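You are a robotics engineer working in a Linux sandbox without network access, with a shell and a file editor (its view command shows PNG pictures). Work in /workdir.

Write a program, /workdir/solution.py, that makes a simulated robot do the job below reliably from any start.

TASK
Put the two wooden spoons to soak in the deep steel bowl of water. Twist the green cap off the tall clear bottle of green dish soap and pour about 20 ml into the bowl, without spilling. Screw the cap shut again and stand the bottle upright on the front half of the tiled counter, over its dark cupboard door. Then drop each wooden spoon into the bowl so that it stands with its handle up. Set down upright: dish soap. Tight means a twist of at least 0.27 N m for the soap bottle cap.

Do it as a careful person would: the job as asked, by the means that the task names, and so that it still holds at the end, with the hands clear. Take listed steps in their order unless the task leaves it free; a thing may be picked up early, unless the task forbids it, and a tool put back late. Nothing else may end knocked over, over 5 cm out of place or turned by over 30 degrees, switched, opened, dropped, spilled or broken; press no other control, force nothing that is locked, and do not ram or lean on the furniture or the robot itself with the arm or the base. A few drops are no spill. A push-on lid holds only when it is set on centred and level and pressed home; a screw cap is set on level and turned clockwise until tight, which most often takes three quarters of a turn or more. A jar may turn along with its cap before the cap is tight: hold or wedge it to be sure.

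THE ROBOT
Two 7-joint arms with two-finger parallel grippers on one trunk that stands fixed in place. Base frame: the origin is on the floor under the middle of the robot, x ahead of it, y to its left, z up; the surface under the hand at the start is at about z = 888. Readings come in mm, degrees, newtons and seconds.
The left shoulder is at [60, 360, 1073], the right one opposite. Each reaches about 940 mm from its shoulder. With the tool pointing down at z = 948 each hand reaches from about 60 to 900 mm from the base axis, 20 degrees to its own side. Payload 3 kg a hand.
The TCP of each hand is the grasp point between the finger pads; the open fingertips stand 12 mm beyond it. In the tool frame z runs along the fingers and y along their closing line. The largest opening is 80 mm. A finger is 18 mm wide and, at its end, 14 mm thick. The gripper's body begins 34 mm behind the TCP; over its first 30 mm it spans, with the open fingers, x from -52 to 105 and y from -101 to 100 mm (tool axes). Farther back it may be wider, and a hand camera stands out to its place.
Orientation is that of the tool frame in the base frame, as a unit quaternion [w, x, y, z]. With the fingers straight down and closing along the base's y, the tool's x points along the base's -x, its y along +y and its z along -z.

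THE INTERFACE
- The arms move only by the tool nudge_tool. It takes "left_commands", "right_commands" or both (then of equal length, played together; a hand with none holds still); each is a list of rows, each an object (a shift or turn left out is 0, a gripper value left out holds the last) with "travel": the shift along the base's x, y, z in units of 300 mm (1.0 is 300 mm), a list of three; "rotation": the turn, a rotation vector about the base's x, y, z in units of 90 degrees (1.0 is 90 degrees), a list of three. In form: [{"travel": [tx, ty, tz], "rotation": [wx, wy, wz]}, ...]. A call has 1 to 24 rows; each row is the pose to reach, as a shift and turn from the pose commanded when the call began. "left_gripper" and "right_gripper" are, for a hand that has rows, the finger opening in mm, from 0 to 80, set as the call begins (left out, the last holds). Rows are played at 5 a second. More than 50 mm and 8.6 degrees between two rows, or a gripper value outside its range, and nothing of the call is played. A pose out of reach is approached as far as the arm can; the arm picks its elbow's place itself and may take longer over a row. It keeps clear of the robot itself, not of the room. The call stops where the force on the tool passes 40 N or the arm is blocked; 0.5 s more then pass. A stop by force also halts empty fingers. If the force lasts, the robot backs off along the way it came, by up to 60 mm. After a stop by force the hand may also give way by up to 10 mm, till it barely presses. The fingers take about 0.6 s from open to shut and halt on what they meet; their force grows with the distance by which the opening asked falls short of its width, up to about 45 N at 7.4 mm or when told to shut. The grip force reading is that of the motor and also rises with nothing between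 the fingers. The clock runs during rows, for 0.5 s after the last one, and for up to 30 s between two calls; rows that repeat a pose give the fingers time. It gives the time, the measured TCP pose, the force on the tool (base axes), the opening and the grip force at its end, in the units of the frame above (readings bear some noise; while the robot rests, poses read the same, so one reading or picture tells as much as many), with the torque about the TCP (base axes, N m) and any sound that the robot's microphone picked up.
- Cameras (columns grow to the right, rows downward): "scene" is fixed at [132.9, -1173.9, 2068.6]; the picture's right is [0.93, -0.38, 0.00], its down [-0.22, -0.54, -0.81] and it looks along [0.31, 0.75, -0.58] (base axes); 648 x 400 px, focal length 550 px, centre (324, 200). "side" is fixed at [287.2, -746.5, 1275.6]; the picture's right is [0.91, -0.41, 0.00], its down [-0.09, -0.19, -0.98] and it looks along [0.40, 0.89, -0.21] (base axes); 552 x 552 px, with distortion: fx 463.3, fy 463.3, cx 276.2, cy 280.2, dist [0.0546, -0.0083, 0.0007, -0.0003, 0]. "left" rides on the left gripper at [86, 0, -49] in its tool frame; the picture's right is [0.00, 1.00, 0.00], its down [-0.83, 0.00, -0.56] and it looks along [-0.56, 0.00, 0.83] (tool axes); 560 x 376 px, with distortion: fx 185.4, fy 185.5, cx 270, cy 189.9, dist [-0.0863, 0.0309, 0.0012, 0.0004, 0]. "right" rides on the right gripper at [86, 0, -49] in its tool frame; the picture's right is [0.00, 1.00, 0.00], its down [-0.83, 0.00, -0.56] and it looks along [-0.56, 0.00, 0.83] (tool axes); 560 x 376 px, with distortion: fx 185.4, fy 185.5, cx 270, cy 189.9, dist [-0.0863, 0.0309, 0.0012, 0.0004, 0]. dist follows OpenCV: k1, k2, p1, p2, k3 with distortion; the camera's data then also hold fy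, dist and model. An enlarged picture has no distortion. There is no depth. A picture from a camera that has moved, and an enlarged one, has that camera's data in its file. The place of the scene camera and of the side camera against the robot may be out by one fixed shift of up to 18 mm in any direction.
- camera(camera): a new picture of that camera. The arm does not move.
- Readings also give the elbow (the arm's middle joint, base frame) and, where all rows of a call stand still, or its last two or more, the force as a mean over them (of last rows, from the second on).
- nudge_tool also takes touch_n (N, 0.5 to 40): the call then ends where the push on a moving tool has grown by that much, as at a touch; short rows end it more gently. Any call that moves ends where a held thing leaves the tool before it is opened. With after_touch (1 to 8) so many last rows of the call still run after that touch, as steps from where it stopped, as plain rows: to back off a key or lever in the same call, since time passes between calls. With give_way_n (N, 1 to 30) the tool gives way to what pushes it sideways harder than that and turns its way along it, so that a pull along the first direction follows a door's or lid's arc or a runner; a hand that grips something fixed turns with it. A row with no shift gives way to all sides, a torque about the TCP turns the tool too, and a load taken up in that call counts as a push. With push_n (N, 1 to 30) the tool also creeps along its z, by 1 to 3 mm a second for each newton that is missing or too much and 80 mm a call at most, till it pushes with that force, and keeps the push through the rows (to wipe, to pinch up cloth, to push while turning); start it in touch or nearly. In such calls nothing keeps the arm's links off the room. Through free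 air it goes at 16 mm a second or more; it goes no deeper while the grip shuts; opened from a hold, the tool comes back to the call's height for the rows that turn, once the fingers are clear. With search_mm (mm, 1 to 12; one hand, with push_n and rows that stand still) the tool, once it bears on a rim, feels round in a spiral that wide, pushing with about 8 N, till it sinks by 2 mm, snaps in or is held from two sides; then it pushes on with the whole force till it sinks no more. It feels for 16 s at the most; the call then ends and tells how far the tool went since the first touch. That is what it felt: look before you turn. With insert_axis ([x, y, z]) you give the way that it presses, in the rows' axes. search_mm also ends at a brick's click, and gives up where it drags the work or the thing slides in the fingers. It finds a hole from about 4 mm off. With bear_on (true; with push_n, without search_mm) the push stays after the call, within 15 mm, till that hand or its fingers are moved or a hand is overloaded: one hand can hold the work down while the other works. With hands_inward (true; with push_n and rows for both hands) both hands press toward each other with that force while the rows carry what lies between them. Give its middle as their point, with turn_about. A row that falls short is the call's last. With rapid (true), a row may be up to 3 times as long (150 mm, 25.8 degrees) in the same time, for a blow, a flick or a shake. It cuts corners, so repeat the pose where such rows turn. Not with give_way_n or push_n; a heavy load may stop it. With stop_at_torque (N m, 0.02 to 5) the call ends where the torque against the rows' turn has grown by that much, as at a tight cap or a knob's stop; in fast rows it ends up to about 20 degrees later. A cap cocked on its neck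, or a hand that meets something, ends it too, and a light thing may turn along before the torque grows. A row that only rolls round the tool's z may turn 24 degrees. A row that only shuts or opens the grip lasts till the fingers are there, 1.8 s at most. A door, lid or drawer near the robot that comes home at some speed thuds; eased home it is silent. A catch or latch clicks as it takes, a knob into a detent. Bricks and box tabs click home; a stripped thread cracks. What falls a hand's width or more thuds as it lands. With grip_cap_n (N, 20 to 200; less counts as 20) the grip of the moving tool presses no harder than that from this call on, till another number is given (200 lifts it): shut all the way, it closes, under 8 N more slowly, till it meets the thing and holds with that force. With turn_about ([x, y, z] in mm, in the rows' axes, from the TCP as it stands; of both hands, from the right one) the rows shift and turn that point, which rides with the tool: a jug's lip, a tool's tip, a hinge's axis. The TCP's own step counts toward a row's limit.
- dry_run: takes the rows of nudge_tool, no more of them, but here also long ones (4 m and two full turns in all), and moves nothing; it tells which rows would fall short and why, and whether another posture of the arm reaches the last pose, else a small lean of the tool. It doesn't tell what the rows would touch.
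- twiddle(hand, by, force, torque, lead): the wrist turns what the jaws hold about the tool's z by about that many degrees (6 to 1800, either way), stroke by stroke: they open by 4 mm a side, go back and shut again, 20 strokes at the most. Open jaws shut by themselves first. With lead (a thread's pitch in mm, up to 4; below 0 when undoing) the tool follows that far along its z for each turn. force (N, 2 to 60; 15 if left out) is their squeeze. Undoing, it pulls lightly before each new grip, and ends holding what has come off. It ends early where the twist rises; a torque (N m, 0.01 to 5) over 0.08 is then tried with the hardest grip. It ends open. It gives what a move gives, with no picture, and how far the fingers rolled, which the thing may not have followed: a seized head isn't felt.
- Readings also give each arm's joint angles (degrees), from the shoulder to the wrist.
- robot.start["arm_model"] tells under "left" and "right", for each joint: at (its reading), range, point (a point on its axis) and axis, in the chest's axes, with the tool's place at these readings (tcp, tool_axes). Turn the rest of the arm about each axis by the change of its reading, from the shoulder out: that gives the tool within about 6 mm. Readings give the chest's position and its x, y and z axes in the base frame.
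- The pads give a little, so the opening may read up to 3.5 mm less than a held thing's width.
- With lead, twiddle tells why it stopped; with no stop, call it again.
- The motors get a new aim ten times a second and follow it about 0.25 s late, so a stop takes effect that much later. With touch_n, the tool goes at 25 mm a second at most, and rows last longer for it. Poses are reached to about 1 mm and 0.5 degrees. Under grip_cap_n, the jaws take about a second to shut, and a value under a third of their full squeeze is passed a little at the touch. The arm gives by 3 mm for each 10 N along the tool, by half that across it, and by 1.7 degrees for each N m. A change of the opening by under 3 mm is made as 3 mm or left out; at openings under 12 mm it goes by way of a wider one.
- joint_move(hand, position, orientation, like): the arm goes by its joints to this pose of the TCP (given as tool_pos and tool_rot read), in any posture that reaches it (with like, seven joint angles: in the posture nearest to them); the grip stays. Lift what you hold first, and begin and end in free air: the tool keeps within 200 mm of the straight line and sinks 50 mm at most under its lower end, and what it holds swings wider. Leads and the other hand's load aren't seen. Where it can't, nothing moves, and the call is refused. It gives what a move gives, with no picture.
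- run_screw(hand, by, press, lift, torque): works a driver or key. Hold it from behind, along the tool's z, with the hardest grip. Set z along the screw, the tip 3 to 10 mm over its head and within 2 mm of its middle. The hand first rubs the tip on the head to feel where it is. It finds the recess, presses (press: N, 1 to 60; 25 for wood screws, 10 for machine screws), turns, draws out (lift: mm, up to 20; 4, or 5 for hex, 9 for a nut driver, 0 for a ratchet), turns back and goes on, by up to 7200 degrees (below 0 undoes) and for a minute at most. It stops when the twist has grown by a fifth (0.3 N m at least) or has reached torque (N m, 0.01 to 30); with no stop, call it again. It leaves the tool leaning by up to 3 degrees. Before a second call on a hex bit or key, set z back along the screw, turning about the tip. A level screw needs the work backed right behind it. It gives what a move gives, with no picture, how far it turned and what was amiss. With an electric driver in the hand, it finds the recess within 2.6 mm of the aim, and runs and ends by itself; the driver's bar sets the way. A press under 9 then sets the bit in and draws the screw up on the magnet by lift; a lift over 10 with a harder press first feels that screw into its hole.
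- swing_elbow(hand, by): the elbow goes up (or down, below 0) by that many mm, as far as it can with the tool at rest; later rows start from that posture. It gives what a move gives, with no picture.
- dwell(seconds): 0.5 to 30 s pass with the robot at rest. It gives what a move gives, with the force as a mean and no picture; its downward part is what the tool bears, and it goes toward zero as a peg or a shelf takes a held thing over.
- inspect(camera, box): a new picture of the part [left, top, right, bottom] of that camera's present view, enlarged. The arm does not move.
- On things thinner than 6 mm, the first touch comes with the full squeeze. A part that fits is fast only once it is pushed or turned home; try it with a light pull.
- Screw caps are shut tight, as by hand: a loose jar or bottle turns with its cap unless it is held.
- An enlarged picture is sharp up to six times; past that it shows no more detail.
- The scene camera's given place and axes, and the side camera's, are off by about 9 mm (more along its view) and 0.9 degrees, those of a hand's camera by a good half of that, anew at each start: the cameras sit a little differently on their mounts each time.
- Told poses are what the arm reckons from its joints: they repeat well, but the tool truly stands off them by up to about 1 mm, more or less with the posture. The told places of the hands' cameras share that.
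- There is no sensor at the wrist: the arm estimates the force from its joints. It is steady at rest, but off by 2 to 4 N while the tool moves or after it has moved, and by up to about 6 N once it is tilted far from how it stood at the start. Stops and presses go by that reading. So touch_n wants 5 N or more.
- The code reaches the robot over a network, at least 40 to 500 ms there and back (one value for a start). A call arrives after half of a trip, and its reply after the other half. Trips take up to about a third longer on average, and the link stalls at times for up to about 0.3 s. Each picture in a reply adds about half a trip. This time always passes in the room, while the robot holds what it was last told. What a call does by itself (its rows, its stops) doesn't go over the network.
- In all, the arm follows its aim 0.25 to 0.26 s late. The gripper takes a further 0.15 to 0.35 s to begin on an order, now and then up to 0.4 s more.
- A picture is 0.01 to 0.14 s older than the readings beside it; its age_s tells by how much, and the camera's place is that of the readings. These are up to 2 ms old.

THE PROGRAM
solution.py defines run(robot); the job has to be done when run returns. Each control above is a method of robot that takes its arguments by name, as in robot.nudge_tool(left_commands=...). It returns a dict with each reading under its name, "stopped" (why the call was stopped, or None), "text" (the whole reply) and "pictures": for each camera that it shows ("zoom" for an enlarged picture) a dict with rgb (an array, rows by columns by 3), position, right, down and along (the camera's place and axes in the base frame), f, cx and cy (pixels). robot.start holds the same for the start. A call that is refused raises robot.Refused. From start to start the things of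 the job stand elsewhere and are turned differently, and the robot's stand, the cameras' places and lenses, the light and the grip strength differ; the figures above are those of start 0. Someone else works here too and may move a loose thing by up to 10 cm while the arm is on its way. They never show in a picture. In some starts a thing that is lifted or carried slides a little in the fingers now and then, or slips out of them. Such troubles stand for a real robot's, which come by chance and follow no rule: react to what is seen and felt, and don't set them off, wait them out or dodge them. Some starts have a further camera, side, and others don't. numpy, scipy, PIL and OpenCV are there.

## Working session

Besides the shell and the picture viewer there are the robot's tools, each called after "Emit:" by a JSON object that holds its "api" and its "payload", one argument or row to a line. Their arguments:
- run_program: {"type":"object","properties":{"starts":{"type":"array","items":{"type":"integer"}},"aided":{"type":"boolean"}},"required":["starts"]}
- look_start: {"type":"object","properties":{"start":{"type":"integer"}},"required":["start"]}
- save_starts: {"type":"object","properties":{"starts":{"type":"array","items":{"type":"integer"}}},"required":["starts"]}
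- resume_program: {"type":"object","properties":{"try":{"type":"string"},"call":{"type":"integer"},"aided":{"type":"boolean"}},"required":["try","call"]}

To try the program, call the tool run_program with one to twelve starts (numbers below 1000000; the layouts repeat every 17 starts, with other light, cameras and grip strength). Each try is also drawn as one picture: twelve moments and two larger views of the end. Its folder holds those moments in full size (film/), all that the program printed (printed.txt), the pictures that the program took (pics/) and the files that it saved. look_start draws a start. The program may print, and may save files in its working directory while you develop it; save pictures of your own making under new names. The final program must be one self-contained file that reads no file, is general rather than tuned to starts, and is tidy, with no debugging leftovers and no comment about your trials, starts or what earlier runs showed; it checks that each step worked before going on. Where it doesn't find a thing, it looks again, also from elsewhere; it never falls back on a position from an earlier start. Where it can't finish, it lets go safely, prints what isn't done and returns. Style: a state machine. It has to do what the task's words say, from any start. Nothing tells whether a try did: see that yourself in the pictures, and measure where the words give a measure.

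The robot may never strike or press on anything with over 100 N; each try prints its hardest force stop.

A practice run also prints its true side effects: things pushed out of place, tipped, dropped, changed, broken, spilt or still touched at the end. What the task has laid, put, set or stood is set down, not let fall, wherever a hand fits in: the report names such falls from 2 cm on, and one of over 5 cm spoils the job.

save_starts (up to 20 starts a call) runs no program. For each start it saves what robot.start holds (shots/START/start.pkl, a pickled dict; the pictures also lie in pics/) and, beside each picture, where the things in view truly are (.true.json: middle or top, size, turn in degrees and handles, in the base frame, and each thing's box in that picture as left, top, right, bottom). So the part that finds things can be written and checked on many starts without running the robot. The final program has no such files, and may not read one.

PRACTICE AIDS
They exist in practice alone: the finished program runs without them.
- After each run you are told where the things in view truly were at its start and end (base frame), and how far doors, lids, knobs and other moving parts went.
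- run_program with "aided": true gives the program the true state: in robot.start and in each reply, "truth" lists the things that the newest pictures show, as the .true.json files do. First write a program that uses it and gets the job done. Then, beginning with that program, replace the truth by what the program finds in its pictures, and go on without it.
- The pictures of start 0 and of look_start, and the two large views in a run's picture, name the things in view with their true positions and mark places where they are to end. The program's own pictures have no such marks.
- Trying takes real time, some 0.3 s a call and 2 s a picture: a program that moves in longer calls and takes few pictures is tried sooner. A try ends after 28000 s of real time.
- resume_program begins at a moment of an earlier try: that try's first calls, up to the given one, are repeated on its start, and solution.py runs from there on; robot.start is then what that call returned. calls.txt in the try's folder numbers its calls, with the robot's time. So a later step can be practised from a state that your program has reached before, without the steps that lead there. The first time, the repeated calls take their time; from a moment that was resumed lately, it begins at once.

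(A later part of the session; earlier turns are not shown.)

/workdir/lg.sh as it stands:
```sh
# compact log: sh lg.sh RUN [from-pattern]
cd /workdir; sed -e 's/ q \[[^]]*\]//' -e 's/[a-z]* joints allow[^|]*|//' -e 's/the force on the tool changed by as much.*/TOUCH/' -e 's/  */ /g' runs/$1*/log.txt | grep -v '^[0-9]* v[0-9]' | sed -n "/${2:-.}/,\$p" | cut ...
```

```bash
cd /workdir && cat dev/g_plan.py dev/h_ways.py
```

```text
# ---------------------------------------------------------------- arm model and way finding

# Balls (x, y, z, radius) in the tool frame that cover fingers, gripper body, camera and wrist housing.
HAND_BALLS = np.array([(0, y, z, 28) for y in (-75, -38, 0, 38, 75) for z in (-61, -85)]
                      + [(0, -25, -16, 16), (0, 25, -16, 16), (*CAMERA_AT, 22), (50, 0, -72, 14),
                         (0, 0, -135, 50), (-62, 0, -125, 28), (0, 0, -195, 55), (0, 0, -230, 50)], float)
NO_LOAD = np.zeros((0, 4))
ARM_RADII = np.array([58, 52, 42, 45, 62, 66, 66, 65], float)

# Fixed things and the things that stand in the corner, in the counter's frame, as upright prisms:
# x from, x to, y from, y to, height from, height to, and the radius by which the outline is grown.
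WORKTOP = np.array([(-180, 500, -1500, 1500, -900, 0, 0)], float)
BASIN = np.array([(-8, 225, -517, -212, 0, 15, 0)], float)    # a load that may touch the counter keeps off it
FURNITURE = np.array([
    (415, 900, -1500, 1500, 0, 1500, 0),      # the wall
    (115, 500, 180, 1500, 0, 1500, 0),        # the side panel
    (40, 500, 200, 1500, 400, 1500, 0),       # the shelf with the oven
    (-60, 500, 230, 1500, 0, 190, 0),         # things on the next counter
    (250, 500, -1500, -650, 0, 280, 0),       # the back of the next sink
    (185, 270, -362, -362, 0, 90, 15),        # the spout
    (249, 249, -414, -310, 0, 86, 28),        # the taps
    (180, 235, 118, 118, 0, 242, 45),         # the bottles in the corner
    (267, 322, 14, 14, 0, 186, 28),
    (332, 400, 78, 160, 0, 290, 32),
], float)


class Arm:
    """Kinematics of one arm for many postures at once."""

    def __init__(self, start, hand):
        model, chest, chest_axes = start["arm_model"][hand], start["chest position"], np.array(start["chest axes"])
        self.side = 1 if hand == "left" else -1
        self.zero, self.range = np.array(model["at"]), np.array(model["range"])
        self.pivots = chest + np.array([*model["point"], model["tcp"]]) @ chest_axes
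        self.spins = np.array(model["axis"]) @ chest_axes
        self.spins /= norm(self.spins)[:, None]
        self.cross = np.cross(np.eye(3), self.spins[:, None])
        self.tool = Rotation.from_matrix((np.array(model["tool_axes"]) @ chest_axes).T).as_matrix()

    def forward(self, joints):
        """The joints' points with the TCP last, the joints' axes, and the tool's axes."""
        angles = np.radians(joints - self.zero)[..., None, None]
        turns = np.eye(3) + np.sin(angles) * self.cross + (1 - np.cos(angles)) * (self.cross @ self.cross)
        points, spins, axes = [np.tile(self.pivots[0], (len(joints), 1))], [], np.eye(3)
        for i in range(7):
            axes = axes @ turns[:, i]
            spins.append(axes @ self.spins[i])
            points.append(points[-1] + axes @ (self.pivots[i + 1] - self.pivots[i]))
        return np.stack(points, 1), np.stack(spins, 1), axes @ self.tool

    def follow(self, joints, poses):
        """The nearest postures that reach the poses, and how far they miss them."""
        goal = axes_of(poses)
        for step in range(4):
            points, spins, axes = self.forward(joints)
            miss = np.c_[(poses[:, :3] - points[:, 7]) / 300, np.cross(axes, goal, axis=1).sum(2) / 2]
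            if step == 3:
                return joints, norm(miss) * 300
            jacobian = np.concatenate([np.cross(spins, points[:, 7:] - points[:, :7]) / 300, spins], 2)
            square = jacobian.transpose(0, 2, 1) @ jacobian + 2e-3 * np.eye(6)
            joints = joints + np.degrees(jacobian @ np.linalg.solve(square, miss[..., None]))[..., 0]

    def slack(self, joints):
        """How many degrees the posture keeps from the joints' limits and from a stretched elbow."""
        limits = np.minimum(joints - self.range[:, 0], self.range[:, 1] - joints).min(-1)
        return np.minimum(limits, joints[..., 3] - 30)

    def balls(self, joints, load=NO_LOAD):
        """Centres and radii of balls that cover the arm, the hand and its load."""
        points, spins, axes = self.forward(joints)
        elbow, wrist, aside = points[:, 3], points[:, 4], self.side * spins[:, 5]
        forearm = wrist - elbow
        arm = np.stack([wrist, wrist - 75 * aside, elbow + 0.75 * forearm - 70 * aside,
                        elbow + 0.55 * forearm - 40 * aside, elbow + 0.35 * forearm,
                        elbow - 45 * spins[:, 3], elbow + 45 * spins[:, 3], (points[:, 1] + points[:, 2]) / 2], 1)
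        held = np.concatenate([np.broadcast_to(part, (len(joints), *part.shape[-2:])) for part in (HAND_BALLS, load)], 1)
        centres = points[:, 7:] + held[..., :3] @ axes.transpose(0, 2, 1)
        return np.concatenate([arm, centres], 1), np.c_[np.tile(ARM_RADII, (len(joints), 1)), held[..., 3]]


def prism_distance(points, prisms):
    """From each point to the nearest prism; below 0 inside one."""
    points, prisms = points.astype(np.float32)[..., None], prisms.astype(np.float32).T
    x, y, z = (np.maximum(prisms[2 * i] - points[..., i, :], points[..., i, :] - prisms[2 * i + 1]) for i in range(3))
    flat = np.hypot(np.maximum(x, 0), np.maximum(y, 0)) + np.minimum(np.maximum(x, y), 0) - prisms[6]
    return (np.hypot(np.maximum(flat, 0), np.maximum(z, 0)) + np.minimum(np.maximum(flat, z), 0)).min(-1, initial=1e3)


class Ways:
    """Candidate ways of one hand, followed side by side; those that fail drop out as they go.

    A way's merit is 1 with ample room and joint range all along it, and 0 at the least that will do.
    """

    def __init__(self, planner, hand, pose, joints):
        self.planner, self.hand, self.arm = planner, hand, planner.arms[hand]
        self.notes = {"pose": pose[None], "joints": joints[None], "merit": np.ones(1)}

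    def __getitem__(self, name):
        return self.notes[name]

    def __len__(self):
        return len(self["merit"])

    def note(self, **values):
        self.notes.update({name: np.array(value) for name, value in values.items()})

    def keep(self, which):
        self.notes = {name: values[which] for name, values in self.notes.items()}

    def branch(self, **options):
        """Split each way into one for every combination of the options."""
        which, *values = choices(np.arange(len(self)), *options.values())
        self.keep(which)
        self.note(**dict(zip(options, values)))

    def turn_to(self, yaw):
        """Split each way into the turns left and right to a yaw (noted as "yaw")."""
        self.note(yaw=self["pose"][:, 3] + (yaw - self["pose"][:, 3]) % 360)
        self.branch(round_about=(0, -360))
        self.note(yaw=self["yaw"] + self["round_about"])
        self.keep(abs(self["yaw"] - self["pose"][:, 3]) < 300)

    def go(self, name, poses, load=None, ignore=(), spare=()):
        """Extend each way in a straight line to its pose, which is noted under name.

        Things named in ignore count neither for the arm nor for its load; those in spare count for the arm alone.
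        """
        self.note(**{name: np.broadcast_to(poses, (len(self), 5)), "origin": self["pose"]})
        if not len(self):
            return
        count = len(between(self["pose"], self[name], 35.0, 12.0))
        for share in np.arange(1, count + 1) / count:
            pose = self["origin"] + share * (self[name] - self["origin"])
            joints, miss = self.arm.follow(self["joints"], pose)
            room = self.planner.room(self.hand, joints, NO_LOAD if load is None else self[load], ignore, spare)
            merit = np.min([self["merit"], (room - 6) / 30, (self.arm.slack(joints) - 8) / 20, 2 - miss], 0)
            self.note(pose=pose, joints=joints, merit=merit)
            self.keep(merit > 0)
            if not len(self):
                return

    def rank(self, bonus, count):
        """Keep the count best ways, the best first."""
        self.keep(np.argsort(-(self["merit"] + bonus), kind="stable")[:count])

    def best_of_each(self, name):
        """Of ranked ways that share a value of this note, keep the best one."""
        self.keep(np.sort(np.unique(self[name], return_index=True)[1]))

    def first(self):
        return {name: values[0] for name, values in self.notes.items()}


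class Planner:
    """What stands where, and how much room a posture leaves."""

    def __init__(self, rig, start, counter):
        self.rig, self.counter = rig, counter
        self.arms = {hand: Arm(start, hand) for hand in HANDS}
        self.things = {"furniture": FURNITURE, "basin": BASIN}

    def put(self, name, *columns):
        """Note a thing as upright cylinders, each (point on its top, length, radius)."""
        tops = [(*self.counter.local(top), length, radius) for top, length, radius in columns]
        self.things[name] = np.reshape([(x, x, y, y, h - length, h, radius) for x, y, h, length, radius in tops], (-1, 7))

    def put_spoons(self, name, spoons):
        self.put(name, *[(point + 9 * UP, 18, 9) for spoon in spoons for point in spoon.at(np.linspace(20, SPOON - 6, 12))])

    def ways(self, hand):
        return Ways(self, hand, self.rig.pose(hand), self.rig.joints(hand))

    def room(self, hand, joints, load, ignore, spare):
        centres, radii = self.arms[hand].balls(joints, load)
        local, own = self.counter.local(centres), len(ARM_RADII) + len(HAND_BALLS)
        rooms = [3 * (prism_distance(local[:, :own], WORKTOP) - radii[:, :own])]    # its height is sure: less room will do
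        for part, skipped in ((slice(own), (*ignore, "basin")), (slice(own, None), (*ignore, *spare))):
            prisms = np.concatenate([prisms for name, prisms in self.things.items() if name not in skipped])
            rooms.append(prism_distance(local[:, part], prisms) - radii[:, part])
        if "other hand" not in ignore:
            other = HANDS[hand == "left"]
            others, sizes = (values[0] for values in self.arms[other].balls(self.rig.joints(other)[None]))
            rooms.append((spatial.distance.cdist(centres.reshape(-1, 3), others) - sizes).min(1).reshape(radii.shape) - radii)
        return np.concatenate(rooms, 1).min(1)


# ---------------------------------------------------------------- the ways that the job needs

WAIST, SHORT = 100.0, 8.0           # the bottle is held this high, the TCP this far short of its axis
LIP = np.array([162.0, 0.0, 20.0])  # the lower edge of its mouth in the tool frame
BOTTLE_BALLS = np.array([(x, 0, SHORT, r) for x, r in ((-65, 42), (0, 34), (60, 37), (110, 30), (150, 15))], float)
CAP_GRIP = 262.0


def route(ways, target, **options):
    """Extend the ways to a pose, straight or by way of higher ground nearer the robot."""
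    ways.note(target=np.broadcast_to(target, (len(ways), 5)))
    ways.turn_to(ways["target"][:, 3])
    ways.branch(level=(0, 1130, 1240, 1340), nearer=(0, 150))
    ways.note(target=pose_at(ways["target"][:, :3], ways["yaw"], ways["target"][:, 4]))
    for name, end in (("up", "pose"), ("over", "target")):
        via = ways[end].copy()
        via[:, 0] -= ways["nearer"] * (name == "over")
        via[:, 2] = np.maximum(via[:, 2], ways["level"])
        ways.go(name, via, **options)
    ways.go("end", ways["target"], **options)
    ways.rank(-ways["level"] / 8000 - ways["nearer"] / 1000, len(ways))


def carry_ways(planner, foot, place, twist):
    """The left hand, from over the bottle, takes it by the cap to a place and turns it by twist."""
    ways = planner.ways("left")
    ways.branch(share=(0, 0.5, 1))
    yaw = ways["pose"][:, 3] - ways["share"] * twist
    ways.note(first=yaw, last=yaw + twist)
    for name, point, height, yaw in (("hover", foot, 75, "first"), ("grip", foot, 0, "first"),
                                     ("put", place, 0, "last"), ("off", place, 75, "last")):
        ways.go(name, pose_at(point + (CAP_GRIP + height) * UP, ways[yaw]), ignore=("bottle",))
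    ways.rank(-ways["share"] / 10, 1)
    return ways


def hold_ways(ways, foot, azimuth):
    """The right hand comes level to the bottle's waist."""
    ways.note(foot=foot, azimuth=azimuth)
    ways.turn_to(ways["azimuth"] - 180)
    for name, back, height, lean in (("high", 230, 230, -50), ("before", 85, WAIST, -90), ("hold", SHORT, WAIST, -90)):
        point = ways["foot"] - back * heading(ways["azimuth"]) + height * UP
        ways.go(name, pose_at(point, ways["yaw"], lean), ignore=("bottle", "other hand"))


def pour_pose(lip, yaw, tilt):
    return carrying(LIP, lip, yaw, tilt - 90)


def pour_ways(ways, bowl, ignore=()):
    """The held bottle goes up, over to the bowl, and tips about its lip."""
    ways.branch(aim=np.arange(80, 125, 10))
    ways.note(load=np.tile(BOTTLE_BALLS, (len(ways), 1, 1)),
              yaw=ways["pose"][:, 3] + wrap(ways["aim"] - 180 - ways["pose"][:, 3]),
              lip=bowl.centre - 15 * heading(ways["aim"]) + [-15, 0, 60])
    options = {"load": "load", "ignore": ("bottle", *ignore), "spare": ("basin", "bowl", "flat spoons")}
    ways.go("lifted", moved(ways["pose"], 50 * UP), **options)
    for name, shift, tilt in (("away", (-60, 140, 250), 20), ("near", (-20, 30, 150), 55),
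                              ("ready", (0, 0, 40), 80), ("level", (0, 0, 0), 92), ("tipped", (0, 0, 0), 112)):
        ways.go(name, pour_pose(ways["lip"] + shift, ways["yaw"], tilt), **options)


def gauge_poses(foot, azimuth):
    """Poses from which the left camera sees the soap's level, the best first."""
    rise, aside, distance, aim = choices((30, 38, 46), (10, 25, 40), (300, 250), (0, 6))
    yaw = azimuth - 90 - aside
    eye = foot + distance[:, None] * (np.sin(np.radians(rise))[:, None] * UP - np.cos(np.radians(rise))[:, None] * heading(yaw))
    return carrying(CAMERA_AT, eye + 10 * UP, yaw, 56 - rise - aim)


def gauge_ways(planner, foot, azimuth, ignore=()):
    """The left hand goes from over the bottle to where it can read the level."""
    ways, poses = planner.ways("left"), gauge_poses(foot, azimuth)
    ways.go("above", pose_at(foot + (CAP_GRIP + 60) * UP, ways["pose"][0, 3]), ignore=ignore)
    ways.branch(index=np.arange(len(poses)))
    ways.turn_to(poses[ways["index"], 3])
    ways.note(gauge=pose_at(poses[ways["index"], :3], ways["yaw"], poses[ways["index"], 4]))
    ways.go("aside", pose_at(at_height(ways["gauge"], foot[2] + CAP_GRIP + 40), ways["yaw"]), ignore=ignore)
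    ways.go("gauge", ways["gauge"], ignore=ignore)
    ways.rank(-ways["index"] / 30, 1)
    return ways


def free_places(counter, spoons):
    """Places over the cupboard door that are clear of the spoons, and how well each keeps out of the arms' way."""
    x, y = choices(np.arange(-70, 71, 20), np.arange(-50, 91, 20))
    places, clear = counter.place(x, y), np.ones(len(x), bool)
    for spoon in spoons:
        clear &= spatial.distance.cdist(places, spoon.at(np.linspace(0, SPOON, 30))).min(1) > 70
    return places[clear], (y - 0.5 * x)[clear] / 200


def plan_work(planner, bowl, spoons):
    """Choose where and how turned the bottle stands while it is open. Returns its foot and azimuth."""
    ways, (places, worth) = planner.ways("right"), free_places(planner.counter, spoons)
    ways.branch(index=np.arange(len(places)), azimuth=np.arange(50, 95, 10))
    hold_ways(ways, places[ways["index"]], ways["azimuth"])
    ways.rank(0.5 * worth[ways["index"]], 120)
    pour_ways(ways, bowl, ("other hand",))
    ways.rank(0.5 * worth[ways["index"]], len(ways))
    best = (-np.inf, None, None)
    ways.best_of_each("index")
    for i in range(min(len(ways), 30)):
        gauge = gauge_ways(planner, ways["foot"][i], ways["azimuth"][i], ("other hand", "bottle"))
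        if len(gauge):
            merit = min(ways["merit"][i], gauge["merit"][0]) + 0.5 * worth[ways["index"][i]] - gauge["index"][0] / 30
            if merit > best[0]:
                best = (merit, ways["foot"][i], ways["azimuth"][i])
        if best[0] > ways["merit"][i] + 0.5 * worth[ways["index"][i]] - 0.1:
            break
    if best[1] is None:
        raise Trouble("there is no place where both hands can work on the bottle")
    return best[1:]
```

```bash
cd /workdir && cat dev/i_ways.py dev/load.py dev/fake.py dev/t5.py; cat /tmp/x.py
```

```text
# ---------------------------------------------------------------- the ways with a spoon

HOVER = 110.0                        # a spoon is looked at from this far over its grip
BALANCE = 135.0                      # its middle of mass lies this far behind its tip
HANDY = np.array([450.0, -250.0])    # where the right hand has the most ways of taking it
OPEN_COUNTER = (-40.0, -120.0)       # in the counter's frame


def spoon_balls(tip, way):
    """Balls that lie within a spoon, from its tip and direction."""
    distances, radii = np.array([22.0, 55, 100, 140, 180, 220, 260, 292]), [8, 8, 0, 0, 0, 0, 0, 0]
    centres = tip[..., None, :] - distances[:, None] * way[..., None, :]
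    return vector(*np.moveaxis(centres, -1, 0), radii)


def spoon_pose(ways, tip, way):
    """The poses in which the spoon, held as noted in the ways, has this tip and direction."""
    yaw = azimuth_of(way) + 90 * (1 - ways["flip"])
    pitch = np.degrees(np.arcsin(way[..., 2] / norm(way)))
    return carrying(ways["tip"], tip, yaw, ways["flip"] * (ways["rake"] + pitch))


def aim_at(ways, name, poses):
    """Note the poses under name, once for each way round to their yaw."""
    ways.note(**{name: poses})
    ways.turn_to(ways[name][:, 3])
    ways.note(**{name: pose_at(ways[name][:, :3], ways["yaw"], ways[name][:, 4])})


def grip_ways(planner, hand, spoon, backs, rakes):
    """A hand takes a spoon by the handle: back from the tip, raked toward the head, its camera to either end."""
    ways = planner.ways(hand)
    ways.branch(back=backs, flip=(1, -1), rake=rakes)
    ways.keep(ways["flip"] * ways["rake"] < 16)
    cos, sin, flip = np.cos(np.radians(ways["rake"])), np.sin(np.radians(ways["rake"])), ways["flip"]
    way = vector(-flip * cos, 0, sin)
    over = 12 * cos + 9 * abs(sin) - HANDLE / 2    # from the handle's axis up to the TCP, the fingertips on the counter
    tip = over[:, None] * vector(flip * sin, 0, cos) + ways["back"][:, None] * way
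    ways.note(tip=tip, load=spoon_balls(tip, way), kind=np.arange(len(ways)))
    route(ways, moved(spoon_pose(ways, spoon.tip, spoon.way), HOVER * UP))
    ways.best_of_each("kind")
    ways.go("grip", moved(ways["pose"], -HOVER * UP))
    return ways


def soak_ways(planner, hand, spoon, bowl):
    """A spoon is taken near the end of its handle and goes head first into the bowl, to lean on the rim."""
    ways = grip_ways(planner, hand, spoon, (205, 230, 255, 275), (-15, 0, 12, 22))
    ways.go("lifted", moved(ways["pose"], 60 * UP))
    ways.go("raised", moved(ways["pose"], 130 * UP))
    ways.branch(side=np.arange(0, 360, 15), gap=(20, 50))
    out = heading(ways["side"]) @ bowl.axes.T
    tip, rim = bowl.bottom + 5 * out + 5 * UP, bowl.centre + (RIM_RADIUS - ways["gap"][:, None]) * out
    crowding = sum(np.clip(1 - prism_distance(planner.counter.local(bowl.centre + radius * out), planner.things[name]) / room, 0, 1)
                   for name, radius, room in (("standing spoons", 90, 50), ("flat spoons", 150, 170)))
    ways.note(flaw=crowding / 2 + 2 * np.maximum(-out[:, 2], 0) + ways["gap"] / 120)
    aim_at(ways, "soak", spoon_pose(ways, tip, tip - rim))
    ways.go("above", moved(ways["soak"], (BOWL_DEPTH + 50) * UP), load="load")
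    ways.go("soak", ways["soak"], load="load", spare=("basin", "bowl", "standing spoons"))
    ways.go("clear", moved(ways["soak"], -70 * axes_of(ways["soak"])[..., 2]))
    ways.note(worth=-ways["flaw"] - abs(ways["rake"]) / 100 - ways["back"] / 250)
    ways.rank(ways["worth"], 1)
    return ways


def lying_places(planner, tried):
    """Tips and directions with which a spoon would lie flat on free counter, unlike those tried."""
    counter = planner.counter
    x, y, yaw = choices((-95, -40, 20, 80), (-70, -115, -160, -240, -330), np.arange(0, 360, 30))
    ways = heading(yaw + counter.yaw)
    tips = counter.place(x, y, HANDLE / 2) + ways * SPOON / 2
    local = counter.local(spoon_balls(tips, ways)[..., :3])
    free = (inside(local[..., 0], local[..., 1], TILES, 8) & ~inside(local[..., 0], local[..., 1], SINK, -15)).all(1)
    free &= prism_distance(local, np.concatenate(list(planner.things.values()))).min(1) > 45
    for spoon in tried:
        free &= norm(tips - spoon.tip) + norm(tips - SPOON * ways - spoon.at(SPOON)) > 110
    return tips[free], ways[free]


def shift_ways(planner, hand, spoon, tried):
    """A spoon is taken anywhere along its handle and laid nearer: carried if the grip is firm, else drawn along."""
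    ways = grip_ways(planner, hand, spoon, (100, 135, 180, 230, 275), (-45, -30, -15, 0, 15, 30, 45))
    ways.note(lift=np.where(abs(ways["back"] - BALANCE) * (abs(ways["rake"]) - 15) < 1100, 55, 8))
    ways.note(ease=ways["lift"] / 200 - abs(ways["rake"]) / 150 - abs(ways["back"] - BALANCE) / 700)
    ways.rank(ways["ease"], 14)
    ways.go("lifted", moved(ways["pose"], ways["lift"][:, None] * UP))
    ways.branch(draw=(0, 120, 240))
    inward = spoon.way * np.sign(spoon.way @ (planner.counter.place(*OPEN_COUNTER) - spoon.at(SPOON / 2)))
    ways.go("drawn", moved(ways["pose"], np.outer(ways["draw"], inward)), load="load")
    tips, directions = lying_places(planner, tried)
    ways.branch(index=np.arange(len(tips)))
    aim_at(ways, "put", spoon_pose(ways, tips[ways["index"]], directions[ways["index"]]))
    ways.go("brought", moved(ways["put"], ways["lift"][:, None] * UP), load="load")
    ways.go("put", ways["put"])
    ways.go("clear", moved(ways["put"], 90 * UP))
    handles = (tips - 230 * directions)[ways["index"], :2]
    ways.note(worth=ways["ease"] + 2 * np.minimum(ways["merit"], 0.5) - norm(handles - HANDY) / 300
              - abs(ways["put"][:, 3] - ways["grip"][:, 3]) / 600)
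    ways.rank(ways["worth"], 1)
    return ways


def nudge_ways(planner, hand, spoon):
    """The shut fingers go behind a spoon's handle and draw it sideways, toward open counter."""
    ways, push = planner.ways(hand), np.cross(UP, spoon.way)
    push *= np.sign(push @ (planner.counter.place(*OPEN_COUNTER) - spoon.at(SPOON / 2)))
    ways.branch(back=(110, 150, 180, 205, 230, 280), flip=(1, -1), rake=(0, 12, 22, 40), twist=(-25, 0, 25))
    ways.note(kind=np.arange(len(ways)))
    height = 2 + 12 * np.cos(np.radians(ways["rake"])) + 9 * abs(np.sin(np.radians(ways["rake"])))
    point = at_height(spoon.at(ways["back"]) - 24 * push, TOP + height)
    yaw = azimuth_of(push) + 90 * (1 + ways["flip"]) + ways["twist"]
    route(ways, pose_at(point + HOVER * UP, yaw, ways["flip"] * ways["rake"]))
    ways.best_of_each("kind")
    ways.go("grip", moved(ways["pose"], -HOVER * UP))
    ways.go("drawn", moved(ways["pose"], 100 * push))
    ways.go("clear", moved(ways["pose"], 90 * UP))
    ways.note(worth=ways["back"] / 400 - abs(ways["twist"]) / 200)
    ways.rank(ways["worth"], 1)
    return ways


def plan_step(planner, bowl, spoon, others, standing, tried):
    """The best way to get on with a spoon, with the state that takes it, the hand and the spoon; or None."""
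    planner.put_spoons("flat spoons", others)
    planner.put_spoons("standing spoons", standing)
    for state, least, find in (("soak_spoon", 0.25, lambda hand: soak_ways(planner, hand, spoon, bowl)),
                               ("shift_spoon", 0.0, lambda hand: shift_ways(planner, hand, spoon, [spoon, *tried])),
                               ("soak_spoon", 0.0, lambda hand: soak_ways(planner, hand, spoon, bowl)),
                               ("nudge_spoon", 0.0, lambda hand: nudge_ways(planner, hand, spoon))):
        steps = [dict(ways.first(), state=state, hand=ways.hand, spoon=spoon) for ways in map(find, HANDS)
                 if len(ways) and ways["merit"][0] > least]
        if steps:
            return max(steps, key=lambda step: step["merit"] + step["worth"])
    return None


def plan_spoons(planner, bowl, spoons, standing, tried):
    """The next step: with the nearer spoon, unless its handle, standing in the bowl, would bar the way to the other."""
    near, *others = sorted(spoons, key=lambda spoon: spoon.at(SPOON / 2)[0])
    step = plan_step(planner, bowl, near, others, standing, tried)
    if others and (step is None or step["state"] == "soak_spoon"):
        later = step and plan_step(planner, bowl, others[0], [], [leaning_spoon(bowl, step["side"], -15)], tried)
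        if not later or later["merit"] < 0.2:
            first = plan_step(planner, bowl, others[0], [near], standing, tried)
            if first and (not later or first["merit"] > later["merit"] + 0.1):
                step = first
    if step is None:
        raise Trouble("no hand can get at a spoon")
    return step
import sys; sys.path.insert(0,'.'); sys.path.insert(0,'dev')
import glob as _g
for _f in sorted(_g.glob('dev/[a-z]_*.py')): exec(compile(open(_f).read(),_f,'exec'))
NOHOOK=1; exec(open('dev/dbg.py').read())
from truth import things
from mont import mont
def L(d,n): return pickle.load(open(f'runs/{d}/{n}.pkl','rb'))
def poseof(r,h):
    b=Rig.__new__(Rig); b.now=r; return b.tool(h)
_m={}
def mountof(d,h):
    import os
    f=f'runs/{d}/{h}_mount.pkl'
    if not os.path.exists(f):
        (a,r),(o,_)=L(d,h+'_f0'),L(d,h+'_f80'); pickle.dump(find_mount(View(a),View(o),poseof(r,h))[0],open(f,'wb'))
    return pickle.load(open(f,'rb'))
def LV(d,n,h):
    p,r=L(d,n); f,r2=L(d,h+'_full'); t=tile_colour(View(f,poseof(r2,h)[1]@mountof(d,h)),counterof(d)); return View(p,poseof(r,h)[1]@mountof(d,h),t)
def counterof(d):
    o,yaw=L(d,'counter'); return Counter(o[0],o[1],yaw)
def u8(a,k,o=128): return np.clip(o+a*k,0,255).astype(np.uint8)[::-1,::-1].copy()
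def RV(f):
    d,p,r=pickle.load(open(f,'rb')); v=View.__new__(View); v.__dict__=d; v.pose=p; v.now=r; return v
exec(open('dev/load.py').read())
class Fake:
    def __init__(s,st):
        s.arms={h:Arm(st,h) for h in HANDS}; s.q={h:np.array(st[h+'_joint angles']) for h in HANDS}
        r=Rig.__new__(Rig); r.now=st; r.yaw=dict.fromkeys(HANDS,0.); s.p={h:r.pose(h) for h in HANDS}
    def pose(s,h): return s.p[h]
    def joints(s,h): return s.q[h]
    def reach(s,h,*poses,**k):
        for b in poses:
            for p in between(s.p[h],b,30,8): s.q[h]=s.arms[h].follow(s.q[h][None],p[None])[0][0]
            s.p[h]=b
def scene(n):
    st=pickle.load(open(f'shots/{n}/start.pkl','rb')); A=things(n); T={t['name']:t for t in A}; G=np.array(T['tiled counter'].get('centre',T['tiled counter'].get('top')))
    C=Counter(G[0],G[1],0); rig=Fake(st); P=Planner(rig,st,C); bowl=Bowl(C.place(106,-379,23),(8.3,-1))
    spoons=[Spoon(at_height(np.array(t['centre']),894)+heading(t['yaw'])*149.5,heading(t['yaw'])) for t in A if t['name']=='wooden spoon']
    P.put('bowl',(bowl.centre+15*UP,100,103))
    rig.reach('right',pose_at(C.place(-60,-400,345))); rig.reach('left',pose_at(C.place(-60,-90,350)))
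    return C,rig,P,bowl,spoons,at_height(np.array(T['dish soap bottle']['centre']),TOP)
def why(P,h,q,load=NO_LOAD):
    c,r=P.arms[h].balls(q[None],load); l=P.counter.local(c)[0]; out=[]
    for n,pr in [*P.things.items(),('top',WORKTOP)]:
        for k,p in enumerate(pr):
            d=prism_distance(l,p[None])-r[0]; out.append((round(float(d.min())),n,k,int(d.argmin())))
    return sorted(out)[:3],'slack %.0f'%P.arms[h].slack(q)
exec(open('dev/fake.py').read())
for n in map(int,sys.argv[1:]) if len(sys.argv)>1 else range(17):
    C,rig,P,bowl,spoons,B=scene(n); P.put_spoons('flat spoons',spoons); foot,az=plan_work(P,bowl,spoons)
    P.put("bottle", (foot + 215 * UP, 215, 40), (foot + 280 * UP, 70, 22))
    for o in HANDS: rig.reach(o,pose_at([min(330,C.origin[0]-130), 400 if o == "left" else -450, 1300]))
    line=f'L{n} G{C.origin[:2]} foot{C.local(foot)[:2]}'; tried=[]; standing=[]; t=time.time()
    for k in range(7):
        if not spoons: break
        try: w=plan_spoons(P,bowl,spoons,standing,tried); state,sp,h=w['state'],w['spoon'],w['hand']
        except Trouble as e: line+='\n   FAIL'; break
        spoons=[s for s in spoons if s is not sp]
        line+=f"\n   {state[:5]} {h[0]} {C.local(sp.at(149.5))[:2].round()} {azimuth_of(sp.way):.0f} m{w['merit']:.2f} d{w['back']} f{w['flip']} r{w['rake']}"
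        if state=='soak_spoon':
            line+=f" s{w['side']} g{w['gap']}"; standing.append(leaning_spoon(bowl,w['side'],-10)); tried=[]
        elif state=='shift_spoon':
            tried.append(sp); tip=w['put'][:3]+axes_of(w['put'])@w['tip']; spoons.append(Spoon(tip,heading(w['put'][3]-90*(1-w['flip'])))); line+=f" lift{w['lift']} draw{w['draw']}"
        else:
            c=sp.at(w['back'])+(w['drawn']-w['grip'])[:3]*0.85; d=sp.at(50)-c; d/=norm(d); spoons.append(Spoon(sp.at(50)+50*d,d))
    print(line,' %.0fs'%(time.time()-t),flush=True)
DIPS=[(110,0),(110,4),(110,8),(114,4),(114,8)]
def pour(self):
    rig, ways = self.rig, self.planner.ways("right")
    pour_ways(ways, self.bowl)
    ways.rank(-abs(ways["aim"] - 90) / 100, 1)
    way, before = ways.first(), self.left
    tilt,hold=DIPS.pop(0)
    self.bring(way["lifted"], way["away"], way["near"], way["ready"], step=30, swing=6)
    tipped=pour_pose(way["lip"], way["yaw"], tilt)
    rig.reach("right", *map(self.gripped, [way["level"],*[tipped]*(1+hold),way["level"],way["ready"]]), step=30, swing=(tilt-92)/3+0.2)
    self.bring(*[way[name] for name in ("near", "away", "lifted")], step=30, swing=6)
    self.set_bottle_down()
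    self.left = self.read_level()
    print("poured", tilt,hold, before, before-self.left)
    return "pour" if DIPS and self.left>20 else "close_bottle"
def _p(self):
    _save(self,'pour','state_pour%d.pkl'%len(DIPS)); return pour(self)
Job.pour=_p
```

```bash
cd /workdir && ls runs | tail -8; ls runs/023_start0 | head -30; sh lg.sh 023_start0 "===== open_bottle" 170 | grep -v "^ truth" | head -150
```

```text
017_start1
018_start1
019_start1
020_start1
021_start1
022_start1
023_start0
023_start2
calls.txt
film
film.png
log.txt
pics
printed.txt
solution.py
state_015.pkl
state_024.pkl
state_040.pkl
state_045.pkl
state_104.pkl
state_111.pkl
state_117.pkl
state_127.pkl
state_134.pkl
state_pour2.pkl
state_pour3.pkl
state_pour4.pkl
state_pour5.pkl
v004_r_calibrate.pkl
v007_r_calibrate.pkl
v011_l_calibrate.pkl
v014_l_calibrate.pkl
v015_r_get_bearings.pkl
v017_r_survey.pkl
v019_l_survey.pkl
v020_r_look_for_bowl.pkl
v021_l_look_over.pkl
v022_l_look_over.pkl
===== open_bottle 45
46 t66 nudge l [ 657.1 245.4 1225. -45.2 -0. ] F [1.6 0.9 1.5] w 69.6 
 find_cap ([657.1 246. 888. ], 0.89) 0.0s
48 t68 nudge l {'left_gripper': 70.0} [ 656.6 246.5 1180.5 -45.2 0. ] F [1.5 1.4 2.7] w 69.6 
49 t70 nudge l {'touch_n': 8} [ 656.9 246.6 1149.9 -45.2 0.2] F [0.7 0.9 1.5] w 69.6 
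50 t72 nudge l {'left_gripper': 0.0} [ 657.4 245.9 1149.4 -45.2 -0.2] F [ 1.8 -0.8 1.7] w 30.4 
51 t95 twidd l {'by': -720, 'force': 45, 'torque': 1.0, 'lead': -3.3} [ 658. 244.2 1157.5 85.2 -0.6] F [0.6 0.8 0.1] w 30.4 fingers rolled: -310.0 | strokes: 3 | stopped:
53 t97 nudge l {'touch_n': 9} [ 658. 244.3 1177.6 85.2 -0.5] F [0.5 0.2 1.3] w 30.4 
54 t101 nudge l [ 542.9 280.7 1058.7 -16.9 14.1] F [1.6 1.3 0.3] w 30.4 
55 t103 nudge l [ 543.6 280.9 1006.5 -17.3 20.4] F [1.4 2.3 1.6] w 30.4 
 find_soap (60.67, 0.39) 0.1s
57 t108 nudge r [ 709.8 -259.9 1053. -79.9 -45.1] F [ 0.6 -0.3 -2.8] w 38.9 
58 t110 nudge r [ 748. -359.4 1003.3 -79.9 -9.9] F [ 1.9 -0.7 -4.1] w 38.9 
 label ([-0.2 0. 0.4], -0.09, 0.94) 0.3s
60 t113 nudge r [ 747. -359.1 1002.6 -80.3 -10.1] F [ 0.9 0.8 -2.1] w 38.9 
61 t118 nudge r [ 662.2 95.5 1052.3 -90.6 -82. ] F [-1.4 -4. -2.7] w 38.9 
62 t120 nudge r [ 654.5 238.3 1037.4 -97.2 -89.9] F [-1.3 -2.3 -0.6] w 38.9 
 label ([-0.1 0.4 0. ], -0.19, 0.97) 0.3s
64 t122 nudge r [ 657. 237.2 1006. -97.1 -90. ] F [-2.2 -2.3 -2.2] w 38.9 
 label ([0.1 0. 0.2], -0.08, 0.98) 0.2s
66 t124 nudge r {'touch_n': 6} [656.4 238.5 987.5 -97.1 -90. ] F [ 1.9 -2.7 -1.7] w 38.9 
 label ([ 0.3 0.1 -0. ], -0.16, 0.98) 0.2s
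 find_soap (58.06, 0.44) 0.1s
PRINT poured 110 0 60.67 2.61
69 t129 nudge r [ 709.5 -260.3 1052.2 -79.8 -44.7] F [ 0.9 0.5 -1.8] w 38.9 
70 t131 nudge r [ 748.2 -359.5 1002.6 -80. -9.6] F [ 0.5 0.5 -2.7] w 38.9 
 label ([-0. -0.1 0.2], -0.21, 0.94) 0.6s
72 t136 nudge r [ 747.6 -359.3 1002.6 -80.1 -9.8] F [ 0.9 -0.7 -2.2] w 38.9 
73 t140 nudge r [ 662.7 95.8 1051.7 -90.3 -82.1] F [ 0. -1.8 -1. ] w 38.9 
74 t142 nudge r [ 655.3 238.1 1037.4 -97. -89.8] F [ 2.5 -2.3 -3.9] w 38.9 
 label ([-0.2 0.3 0.1], 0.03, 0.98) 0.2s
76 t144 nudge r [ 656.6 238. 1006.1 -97. -90.2] F [ 0.9 -3.3 -2.4] w 38.9 
 label ([-0.1 0.1 0.2], -0.09, 0.99) 0.3s
78 t147 nudge r {'touch_n': 6} [656. 238.2 987.8 -97.1 -90. ] F [ 0.2 -2.8 1.5] w 38.9 
 label ([-0.3 0.3 0. ], 0.06, 0.99) 0.3s
 find_soap (44.08, 0.41) 0.1s
PRINT poured 110 4 58.06 13.98
81 t152 nudge r [ 709.5 -259.9 1052.9 -80. -45.2] F [ 0.1 -0.1 -4.1] w 38.9 
82 t154 nudge r [ 748. -359.4 1002.7 -80. -9.7] F [ 0.8 0.8 -1.4] w 38.9 
 label ([0. 0.3 0.3], -0.17, 0.93) 0.2s
84 t159 nudge r [ 747.5 -358.4 1002.8 -79.8 -9.8] F [ 0.3 -0.6 -2.2] w 38.9 
85 t164 nudge r [ 662.5 94.8 1051.8 -90.3 -82.1] F [ 0.8 -1.1 -3. ] w 38.9 
86 t166 nudge r [ 655.7 238.2 1038.3 -97.1 -90. ] F [-0.8 -2.3 -3.6] w 38.9 
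 label ([-0.3 0.7 -0.3], 0.16, 0.98) 0.4s
88 t168 nudge r [ 656.3 237.8 1005.9 -97.2 -89.9] F [ 1.8 -3.3 -2. ] w 38.9 
 label ([0.1 0.2 0.2], -0.02, 0.98) 0.2s
90 t170 nudge r {'touch_n': 6} [656.5 238. 987.4 -97.1 -90.2] F [ 1.1 -3.1 -0.4] w 38.9 
 label ([0.3 0.1 0.3], -0.07, 0.99) 0.1s
 find_soap (31.44, 0.40) 0.0s
PRINT poured 110 8 44.08 12.64
93 t175 nudge r [ 709. -259.8 1052.8 -79.9 -45. ] F [-0.7 -0.1 -2.3] w 38.9 
94 t178 nudge r [ 748.3 -360.1 1002.6 -79.9 -9.8] F [ 2. 0.3 -1.4] w 38.9 
 label ([0.3 0.3 0.5], -0.07, 0.93) 0.3s
96 t182 nudge r [ 747.5 -359.9 1003.1 -80. -10. ] F [ 1.1 1.8 -0.8] w 38.6 
97 t186 nudge r [ 662.7 95.5 1051.3 -90.7 -82.1] F [ 0.8 -1. -3. ] w 38.6 
98 t188 nudge r [ 656.1 237. 1037.3 -97.1 -90.5] F [-0.1 -2.3 -1.4] w 38.6 
 label ([0. 0.2 0.2], 0.05, 0.97) 0.3s
100 t190 nudge r [ 656.2 238. 1006. -97.2 -89.9] F [-0.6 -1.9 -3. ] w 38.6 
 label ([-0.1 0.3 0.3], 0.05, 0.98) 0.2s
102 t193 nudge r {'touch_n': 6} [656.8 237.9 987.8 -96.7 -90. ] F [ 1.6 -2.7 -0.2] w 38.6 
 label ([-0.2 0. 0.2], -0.11, 0.98) 0.4s
 find_soap (18.30, 0.21) 0.0s
PRINT poured 114 4 31.44 13.14
===== close_bottle 104
105 t198 nudge l [ 657.3 246.4 1210.6 85.1 -0.2] F [0.3 0.8 0. ] w 30.4 
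106 t199 nudge l [ 656.8 245.4 1209.3 85.5 -0.2] F [1.1 0.1 1.3] w 30.4 
107 t200 nudge l [ 658.1 243.4 1169.6 85.1 0.3] F [0.9 0.7 0.9] w 30.4 
108 t202 nudge l {'touch_n': 6} [ 658.8 243.2 1152.6 85.1 -0.2] F [0.8 1. 1.5] w 30.4 stopped in row 7 (left hand): TOUCH
109 t220 twidd l {'by': 720, 'force': 45, 'torque': 0.6, 'lead': 3.3} [ 657.9 243.1 1149.1 221.9 0.5] F [ 1.9 -0.1 0.5] w 47.5 fingers rolled: 241.0 | strokes: 3 | stoppe
110 t222 nudge l {'left_gripper': 70.0} [ 657.9 243.1 1149.1 221.9 0.5] F [ 1.8 -0.2 0.3] w 70.6 
111 t223 nudge l [ 657.9 242.8 1219.3 221.9 0.4] F [1.5 0.8 0.8] w 70.6 
===== stand_bottle 111
112 t225 nudge r {'right_gripper': 80.0} [656.9 237.8 987.7 -96.9 -90. ] F [ 0.4 -2. -2.3] w 79.9 
113 t227 nudge r [644. 139.1 987.5 -96.9 -90. ] F [-0.9 -1. -1.7] w 79.9 
114 t231 nudge l [ 657.6 246.5 1224.6 315. -0.2] F [1.4 0.4 1.1] w 70.6 
 find_cap ([645.1 241.2 888. ], 0.87) 0.1s
116 t233 nudge l [ 645. 240.8 1225.5 315. 0.4] F [1.6 1. 1.2] w 70.6 
 find_cap ([644.6 241. 888. ], 0.87) 0.0s
===== choose_spoon 117
118 t238 nudge r [ 571.4 -186.7 1230.9 -5.6 -5.6] F [ 1.3 1.5 -1.4] w 79.9 
119 t239 nudge r [ 565.1 -205.6 1238.4 0.2 0.3] F [ 1.2 1.5 -0.9] w 79.9 
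120 t241 nudge l [ 564.4 103.8 1238.1 359.9 -0.2] F [1. 0.7 0.9] w 70.6 
 find_bowl (Bowl[ 724.9 -184.2 909.6][ 7.1 -4.4], 0.77) 0.4s
 find_spoons (Spoon[514.9 27.8 894. ] az -92.1 m 0.75, Spoon[865.5 115.6 894. ] az -3.8 m 0.57) 1.4s
126 t248 nudge l [ 329.8 400.5 1299.7 359.9 0. ] F [1.3 1. 0.9] w 70.6 
127 t251 nudge r [ 329.9 -450.4 1300.1 -0.3 -0.1] F [ 0.6 0.7 -1.7] w 79.9 
===== take_spoon 127
128 t257 nudge r {'right_gripper': 45.0} [ 519.9 153.2 1012.9 88. -12. ] F [ 3.2 1.8 -1.8] w 44.9 
129 t258 nudge r {'right_gripper': 45.0} [ 520. 152.9 1013.1 88. -11.9] F [ 2.6 2.5 -1.9] w 44.9 
 find_handle (Spoon[513.9 27.8 894. ] az -92.1 m 1.00, 0.89) 0.4s
131 t260 nudge r [518.4 153.6 925. 88. -12. ] F [-1.3 1.7 -1.4] w 44.9 
132 t262 nudge r {'touch_n': 6} [518. 153.1 903.6 87.4 -12.1] F [ 0.9 1.6 -1. ] w 44.9 
133 t264 nudge r {'right_gripper': 0.0} [518. 153.1 903.6 87.4 -12.1] F [ 0.8 1.7 -1. ] w 11.2 
134 t267 nudge r [ 519.1 153.7 1152.7 88. -11.9] F [ 2.6 1.9 -3.8] w 11.2 
===== soak_spoon 134
135 t271 nudge r [ 813.6 -100.5 1207.8 41.7 45.9] F [-0.2 0.4 -1.7] w 11.2 
136 t273 nudge r [ 813.6 -98.3 1035.3 42.3 46.5] F [-0.7 -0.5 -2.4] w 11.2 
137 t275 nudge r {'touch_n': 6} [ 813.1 -99.1 1006.1 41.7 46.5] F [ 0.2 0.8 -0.1] w 11.2 
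139 t277 nudge r {'right_gripper': 50.0} [ 813.1 -99.1 1006.4 41.7 46.5] F [ 0.9 1.2 -0.1] w 50.2 
141 t280 nudge r [ 775.8 -133.2 1053.5 41.7 46.5] F [ 2.2 -1.3 -3.7] w 50.2 
143 t283 nudge r [ 565.9 -206.4 1239. 0.5 -0.3] F [ 0.2 -0.2 -1.8] w 50.2 
145 t286 nudge l [ 564.8 103. 1238.2 360.1 0.2] F [ 1.1 0.2 -0.3] w 70.6 
```

```bash
cd /workdir && sed -n '/^10[0-9] /,/===== take_spoon/p' runs/023_start0/log.txt | cut -c1-330 | head -50; cat runs/023_start0/printed.txt | tail -20; ls runs/023_start0/film
```

```text
100 t190 nudge r  [ 656.2  238.  1006.   -97.2  -89.9] F [-0.6 -1.9 -3. ] w 38.6 q [21, 50, 26, 77, 107, 44, 40] 
   truth [('bottle', [657.0, 244.0, 1037.0], 83.0, 0), (' spoon', [514.0, 32.0, 896.0], -91.0, 0), (' spoon', [867.0, 113.0, 896.0], -3.0, 0), ('le cap', [544.0, 281.0, 1005.0], -71.0, 21)]
101 v101_r_label_view
    label ([-0.1  0.3  0.3], 0.05, 0.98) 0.2s
102 t193 nudge r {'touch_n': 6} [656.8 237.9 987.8 -96.7 -90. ] F [ 1.6 -2.7 -0.2] w 38.6 q [21, 53, 25, 76, 107, 45, 39] 
   truth [('bottle', [657.0, 244.0, 1019.0], 83.0, 0), (' spoon', [514.0, 32.0, 896.0], -91.0, 0), (' spoon', [867.0, 113.0, 896.0], -3.0, 0), ('le cap', [544.0, 281.0, 1006.0], -71.0, 21)]
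103 v103_r_label_view
    label ([-0.2  0.   0.2], -0.11, 0.98) 0.4s
   truth [('bottle', [657.0, 244.0, 1019.0], 83.0, 0), (' spoon', [514.0, 32.0, 896.0], -91.0, 0), (' spoon', [867.0, 113.0, 896.0], -3.0, 0), ('le cap', [544.0, 281.0, 1006.0], -71.0, 21)]
104 v104_l_read_level
    find_soap (18.30, 0.21) 0.0s
PRINT poured 114 4 31.44 13.14
===== close_bottle 104
105 t198 nudge l  [ 657.3  246.4 1210.6   85.1   -0.2] F [0.3 0.8 0. ] w 30.4 q [8, 9, 3, 87, 0, 84, 96] 
106 t199 nudge l  [ 656.8  245.4 1209.3   85.5   -0.2] F [1.1 0.1 1.3] w 30.4 q [8, 9, 3, 87, 0, 84, 97] 
107 t200 nudge l  [ 658.1  243.4 1169.6   85.1    0.3] F [0.9 0.7 0.9] w 30.4 q [9, 9, 3, 93, -1, 78, 96] 
108 t202 nudge l {'touch_n': 6} [ 658.8  243.2 1152.6   85.1   -0.2] F [0.8 1.  1.5] w 30.4 q [9, 9, 3, 95, 0, 76, 96] left joints allow a turn about the tool's z of: [300.0, -20.0] | stopped in row 7 (left hand): the force on the tool changed by as much as was asked; the commanded pose now lies on the row's line, as far along a
109 t220 twidd l {'by': 720, 'force': 45, 'torque': 0.6, 'lead': 3.3} [ 657.9  243.1 1149.1  221.9    0.5] F [ 1.9 -0.1  0.5] w 47.5 q [-2, 9, 15, 95, -2, 76, -125] fingers rolled: 241.0 | strokes: 3 | stopped: the twist at the wrist rose to the torque asked for
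110 t222 nudge l {'left_gripper': 70.0} [ 657.9  243.1 1149.1  221.9    0.5] F [ 1.8 -0.2  0.3] w 70.6 q [-2, 9, 15, 95, -2, 76, -125] 
111 t223 nudge l  [ 657.9  242.8 1219.3  221.9    0.4] F [1.5 0.8 0.8] w 70.6 q [-2, 10, 15, 84, -2, 87, -125] 
===== stand_bottle 111
112 t225 nudge r {'right_gripper': 80.0} [656.9 237.8 987.7 -96.9 -90. ] F [ 0.4 -2.  -2.3] w 79.9 q [21, 52, 25, 76, 107, 45, 39] 
113 t227 nudge r  [644.  139.1 987.5 -96.9 -90. ] F [-0.9 -1.  -1.7] w 79.9 q [10, 41, 26, 96, 108, 54, 34] 
114 t231 nudge l  [ 657.6  246.5 1224.6  315.    -0.2] F [1.4 0.4 1.1] w 70.6 q [3, 9, 9, 84, -2, 87, -33] 
   truth [('bottle', [644.0, 239.0, 1019.0], 64.0, 0), (' spoon', [514.0, 32.0, 896.0], -91.0, 0), (' spoon', [867.0, 113.0, 896.0], -3.0, 0), ('le cap', [644.0, 239.0, 1148.0], 103.0, 0)]
115 v115_l_look_at_cap
    find_cap ([645.1 241.2 888. ], 0.87) 0.1s
116 t233 nudge l  [ 645.   240.8 1225.5  315.     0.4] F [1.6 1.  1.2] w 70.6 q [3, 7, 9, 87, -1, 86, -33] 
   truth [('bottle', [644.0, 239.0, 1019.0], 64.0, 0), (' spoon', [514.0, 32.0, 896.0], -91.0, 0), (' spoon', [867.0, 113.0, 896.0], -3.0, 0), ('le cap', [644.0, 239.0, 1148.0], 103.0, 0)]
117 v117_l_look_at_cap
    find_cap ([644.6 241.  888. ], 0.87) 0.0s
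===== choose_spoon 117
118 t238 nudge r  [ 571.4 -186.7 1230.9   -5.6   -5.6] F [ 1.3  1.5 -1.4] w 79.9 q [4, 0, 14, 94, 2, 91, 23] 
119 t239 nudge r  [ 565.1 -205.6 1238.4    0.2    0.3] F [ 1.2  1.5 -0.9] w 79.9 q [3, -6, 13, 101, 1, 85, 16] 
120 t241 nudge l  [ 564.4  103.8 1238.1  359.9   -0.2] F [1.  0.7 0.9] w 70.6 q [12, 2, 16, 92, -1, 87, 27] 
   truth [('bottle', [644.0, 239.0, 1019.0], 64.0, 0), (' spoon', [514.0, 32.0, 896.0], -91.0, 0), (' spoon', [867.0, 113.0, 896.0], -3.0, 0), ('le cap', [644.0, 239.0, 1148.0], 103.0, 0)]
121 v121_r_look_for_bowl
    find_bowl (Bowl[ 724.9 -184.2  909.6][ 7.1 -4.4], 0.77) 0.4s
   truth [('bottle', [644.0, 239.0, 1019.0], 64.0, 0), (' spoon', [514.0, 32.0, 896.0], -91.0, 0), (' spoon', [867.0, 113.0, 896.0], -3.0, 0), ('le cap', [644.0, 239.0, 1148.0], 103.0, 0)]
122 v122_l_look_over
   truth [('bottle', [644.0, 239.0, 1019.0], 64.0, 0), (' spoon', [514.0, 32.0, 896.0], -91.0, 0), (' spoon', [867.0, 113.0, 896.0], -3.0, 0), ('le cap', [644.0, 239.0, 1148.0], 103.0, 0)]
123 v123_l_look_over
   truth [('bottle', [644.0, 239.0, 1019.0], 64.0, 0), (' spoon', [514.0, 32.0, 896.0], -91.0, 0), (' spoon', [867.0, 113.0, 896.0], -3.0, 0), ('le cap', [644.0, 239.0, 1148.0], 103.0, 0)]
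124 v124_r_look_over
   truth [('bottle', [644.0, 239.0, 1019.0], 64.0, 0), (' spoon', [514.0, 32.0, 896.0], -91.0, 0), (' spoon', [867.0, 113.0, 896.0], -3.0, 0), ('le cap', [644.0, 239.0, 1148.0], 103.0, 0)]
125 v125_r_look_over
    find_spoons (Spoon[514.9  27.8 894. ] az -92.1 m 0.75, Spoon[865.5 115.6 894. ] az -3.8 m 0.57) 1.4s
126 t248 nudge l  [ 329.8  400.5 1299.7  359.9    0. ] F [1.3 1.  0.9] w 70.6 q [3, -47, -6, 125, -4, 102, -2] 
127 t251 nudge r  [ 329.9 -450.4 1300.1   -0.3   -0.1] F [ 0.6  0.7 -1.7] w 79.9 q [-4, -46, -8, 124, -6, 101, -11] 
===== take_spoon 127
poured 110 0 60.66789837107444 2.6061521930061176
poured 110 4 58.061746178068326 13.978068151088024
poured 110 8 44.0836780269803 12.643221417071437
poured 114 4 31.440456609908864 13.140199636267958
00_0s.png
01_18s.png
02_32s.png
03_53s.png
04_70s.png
05_101s.png
06_124s.png
07_140s.png
08_175s.png
09_221s.png
10_248s.png
11_287s.png
```

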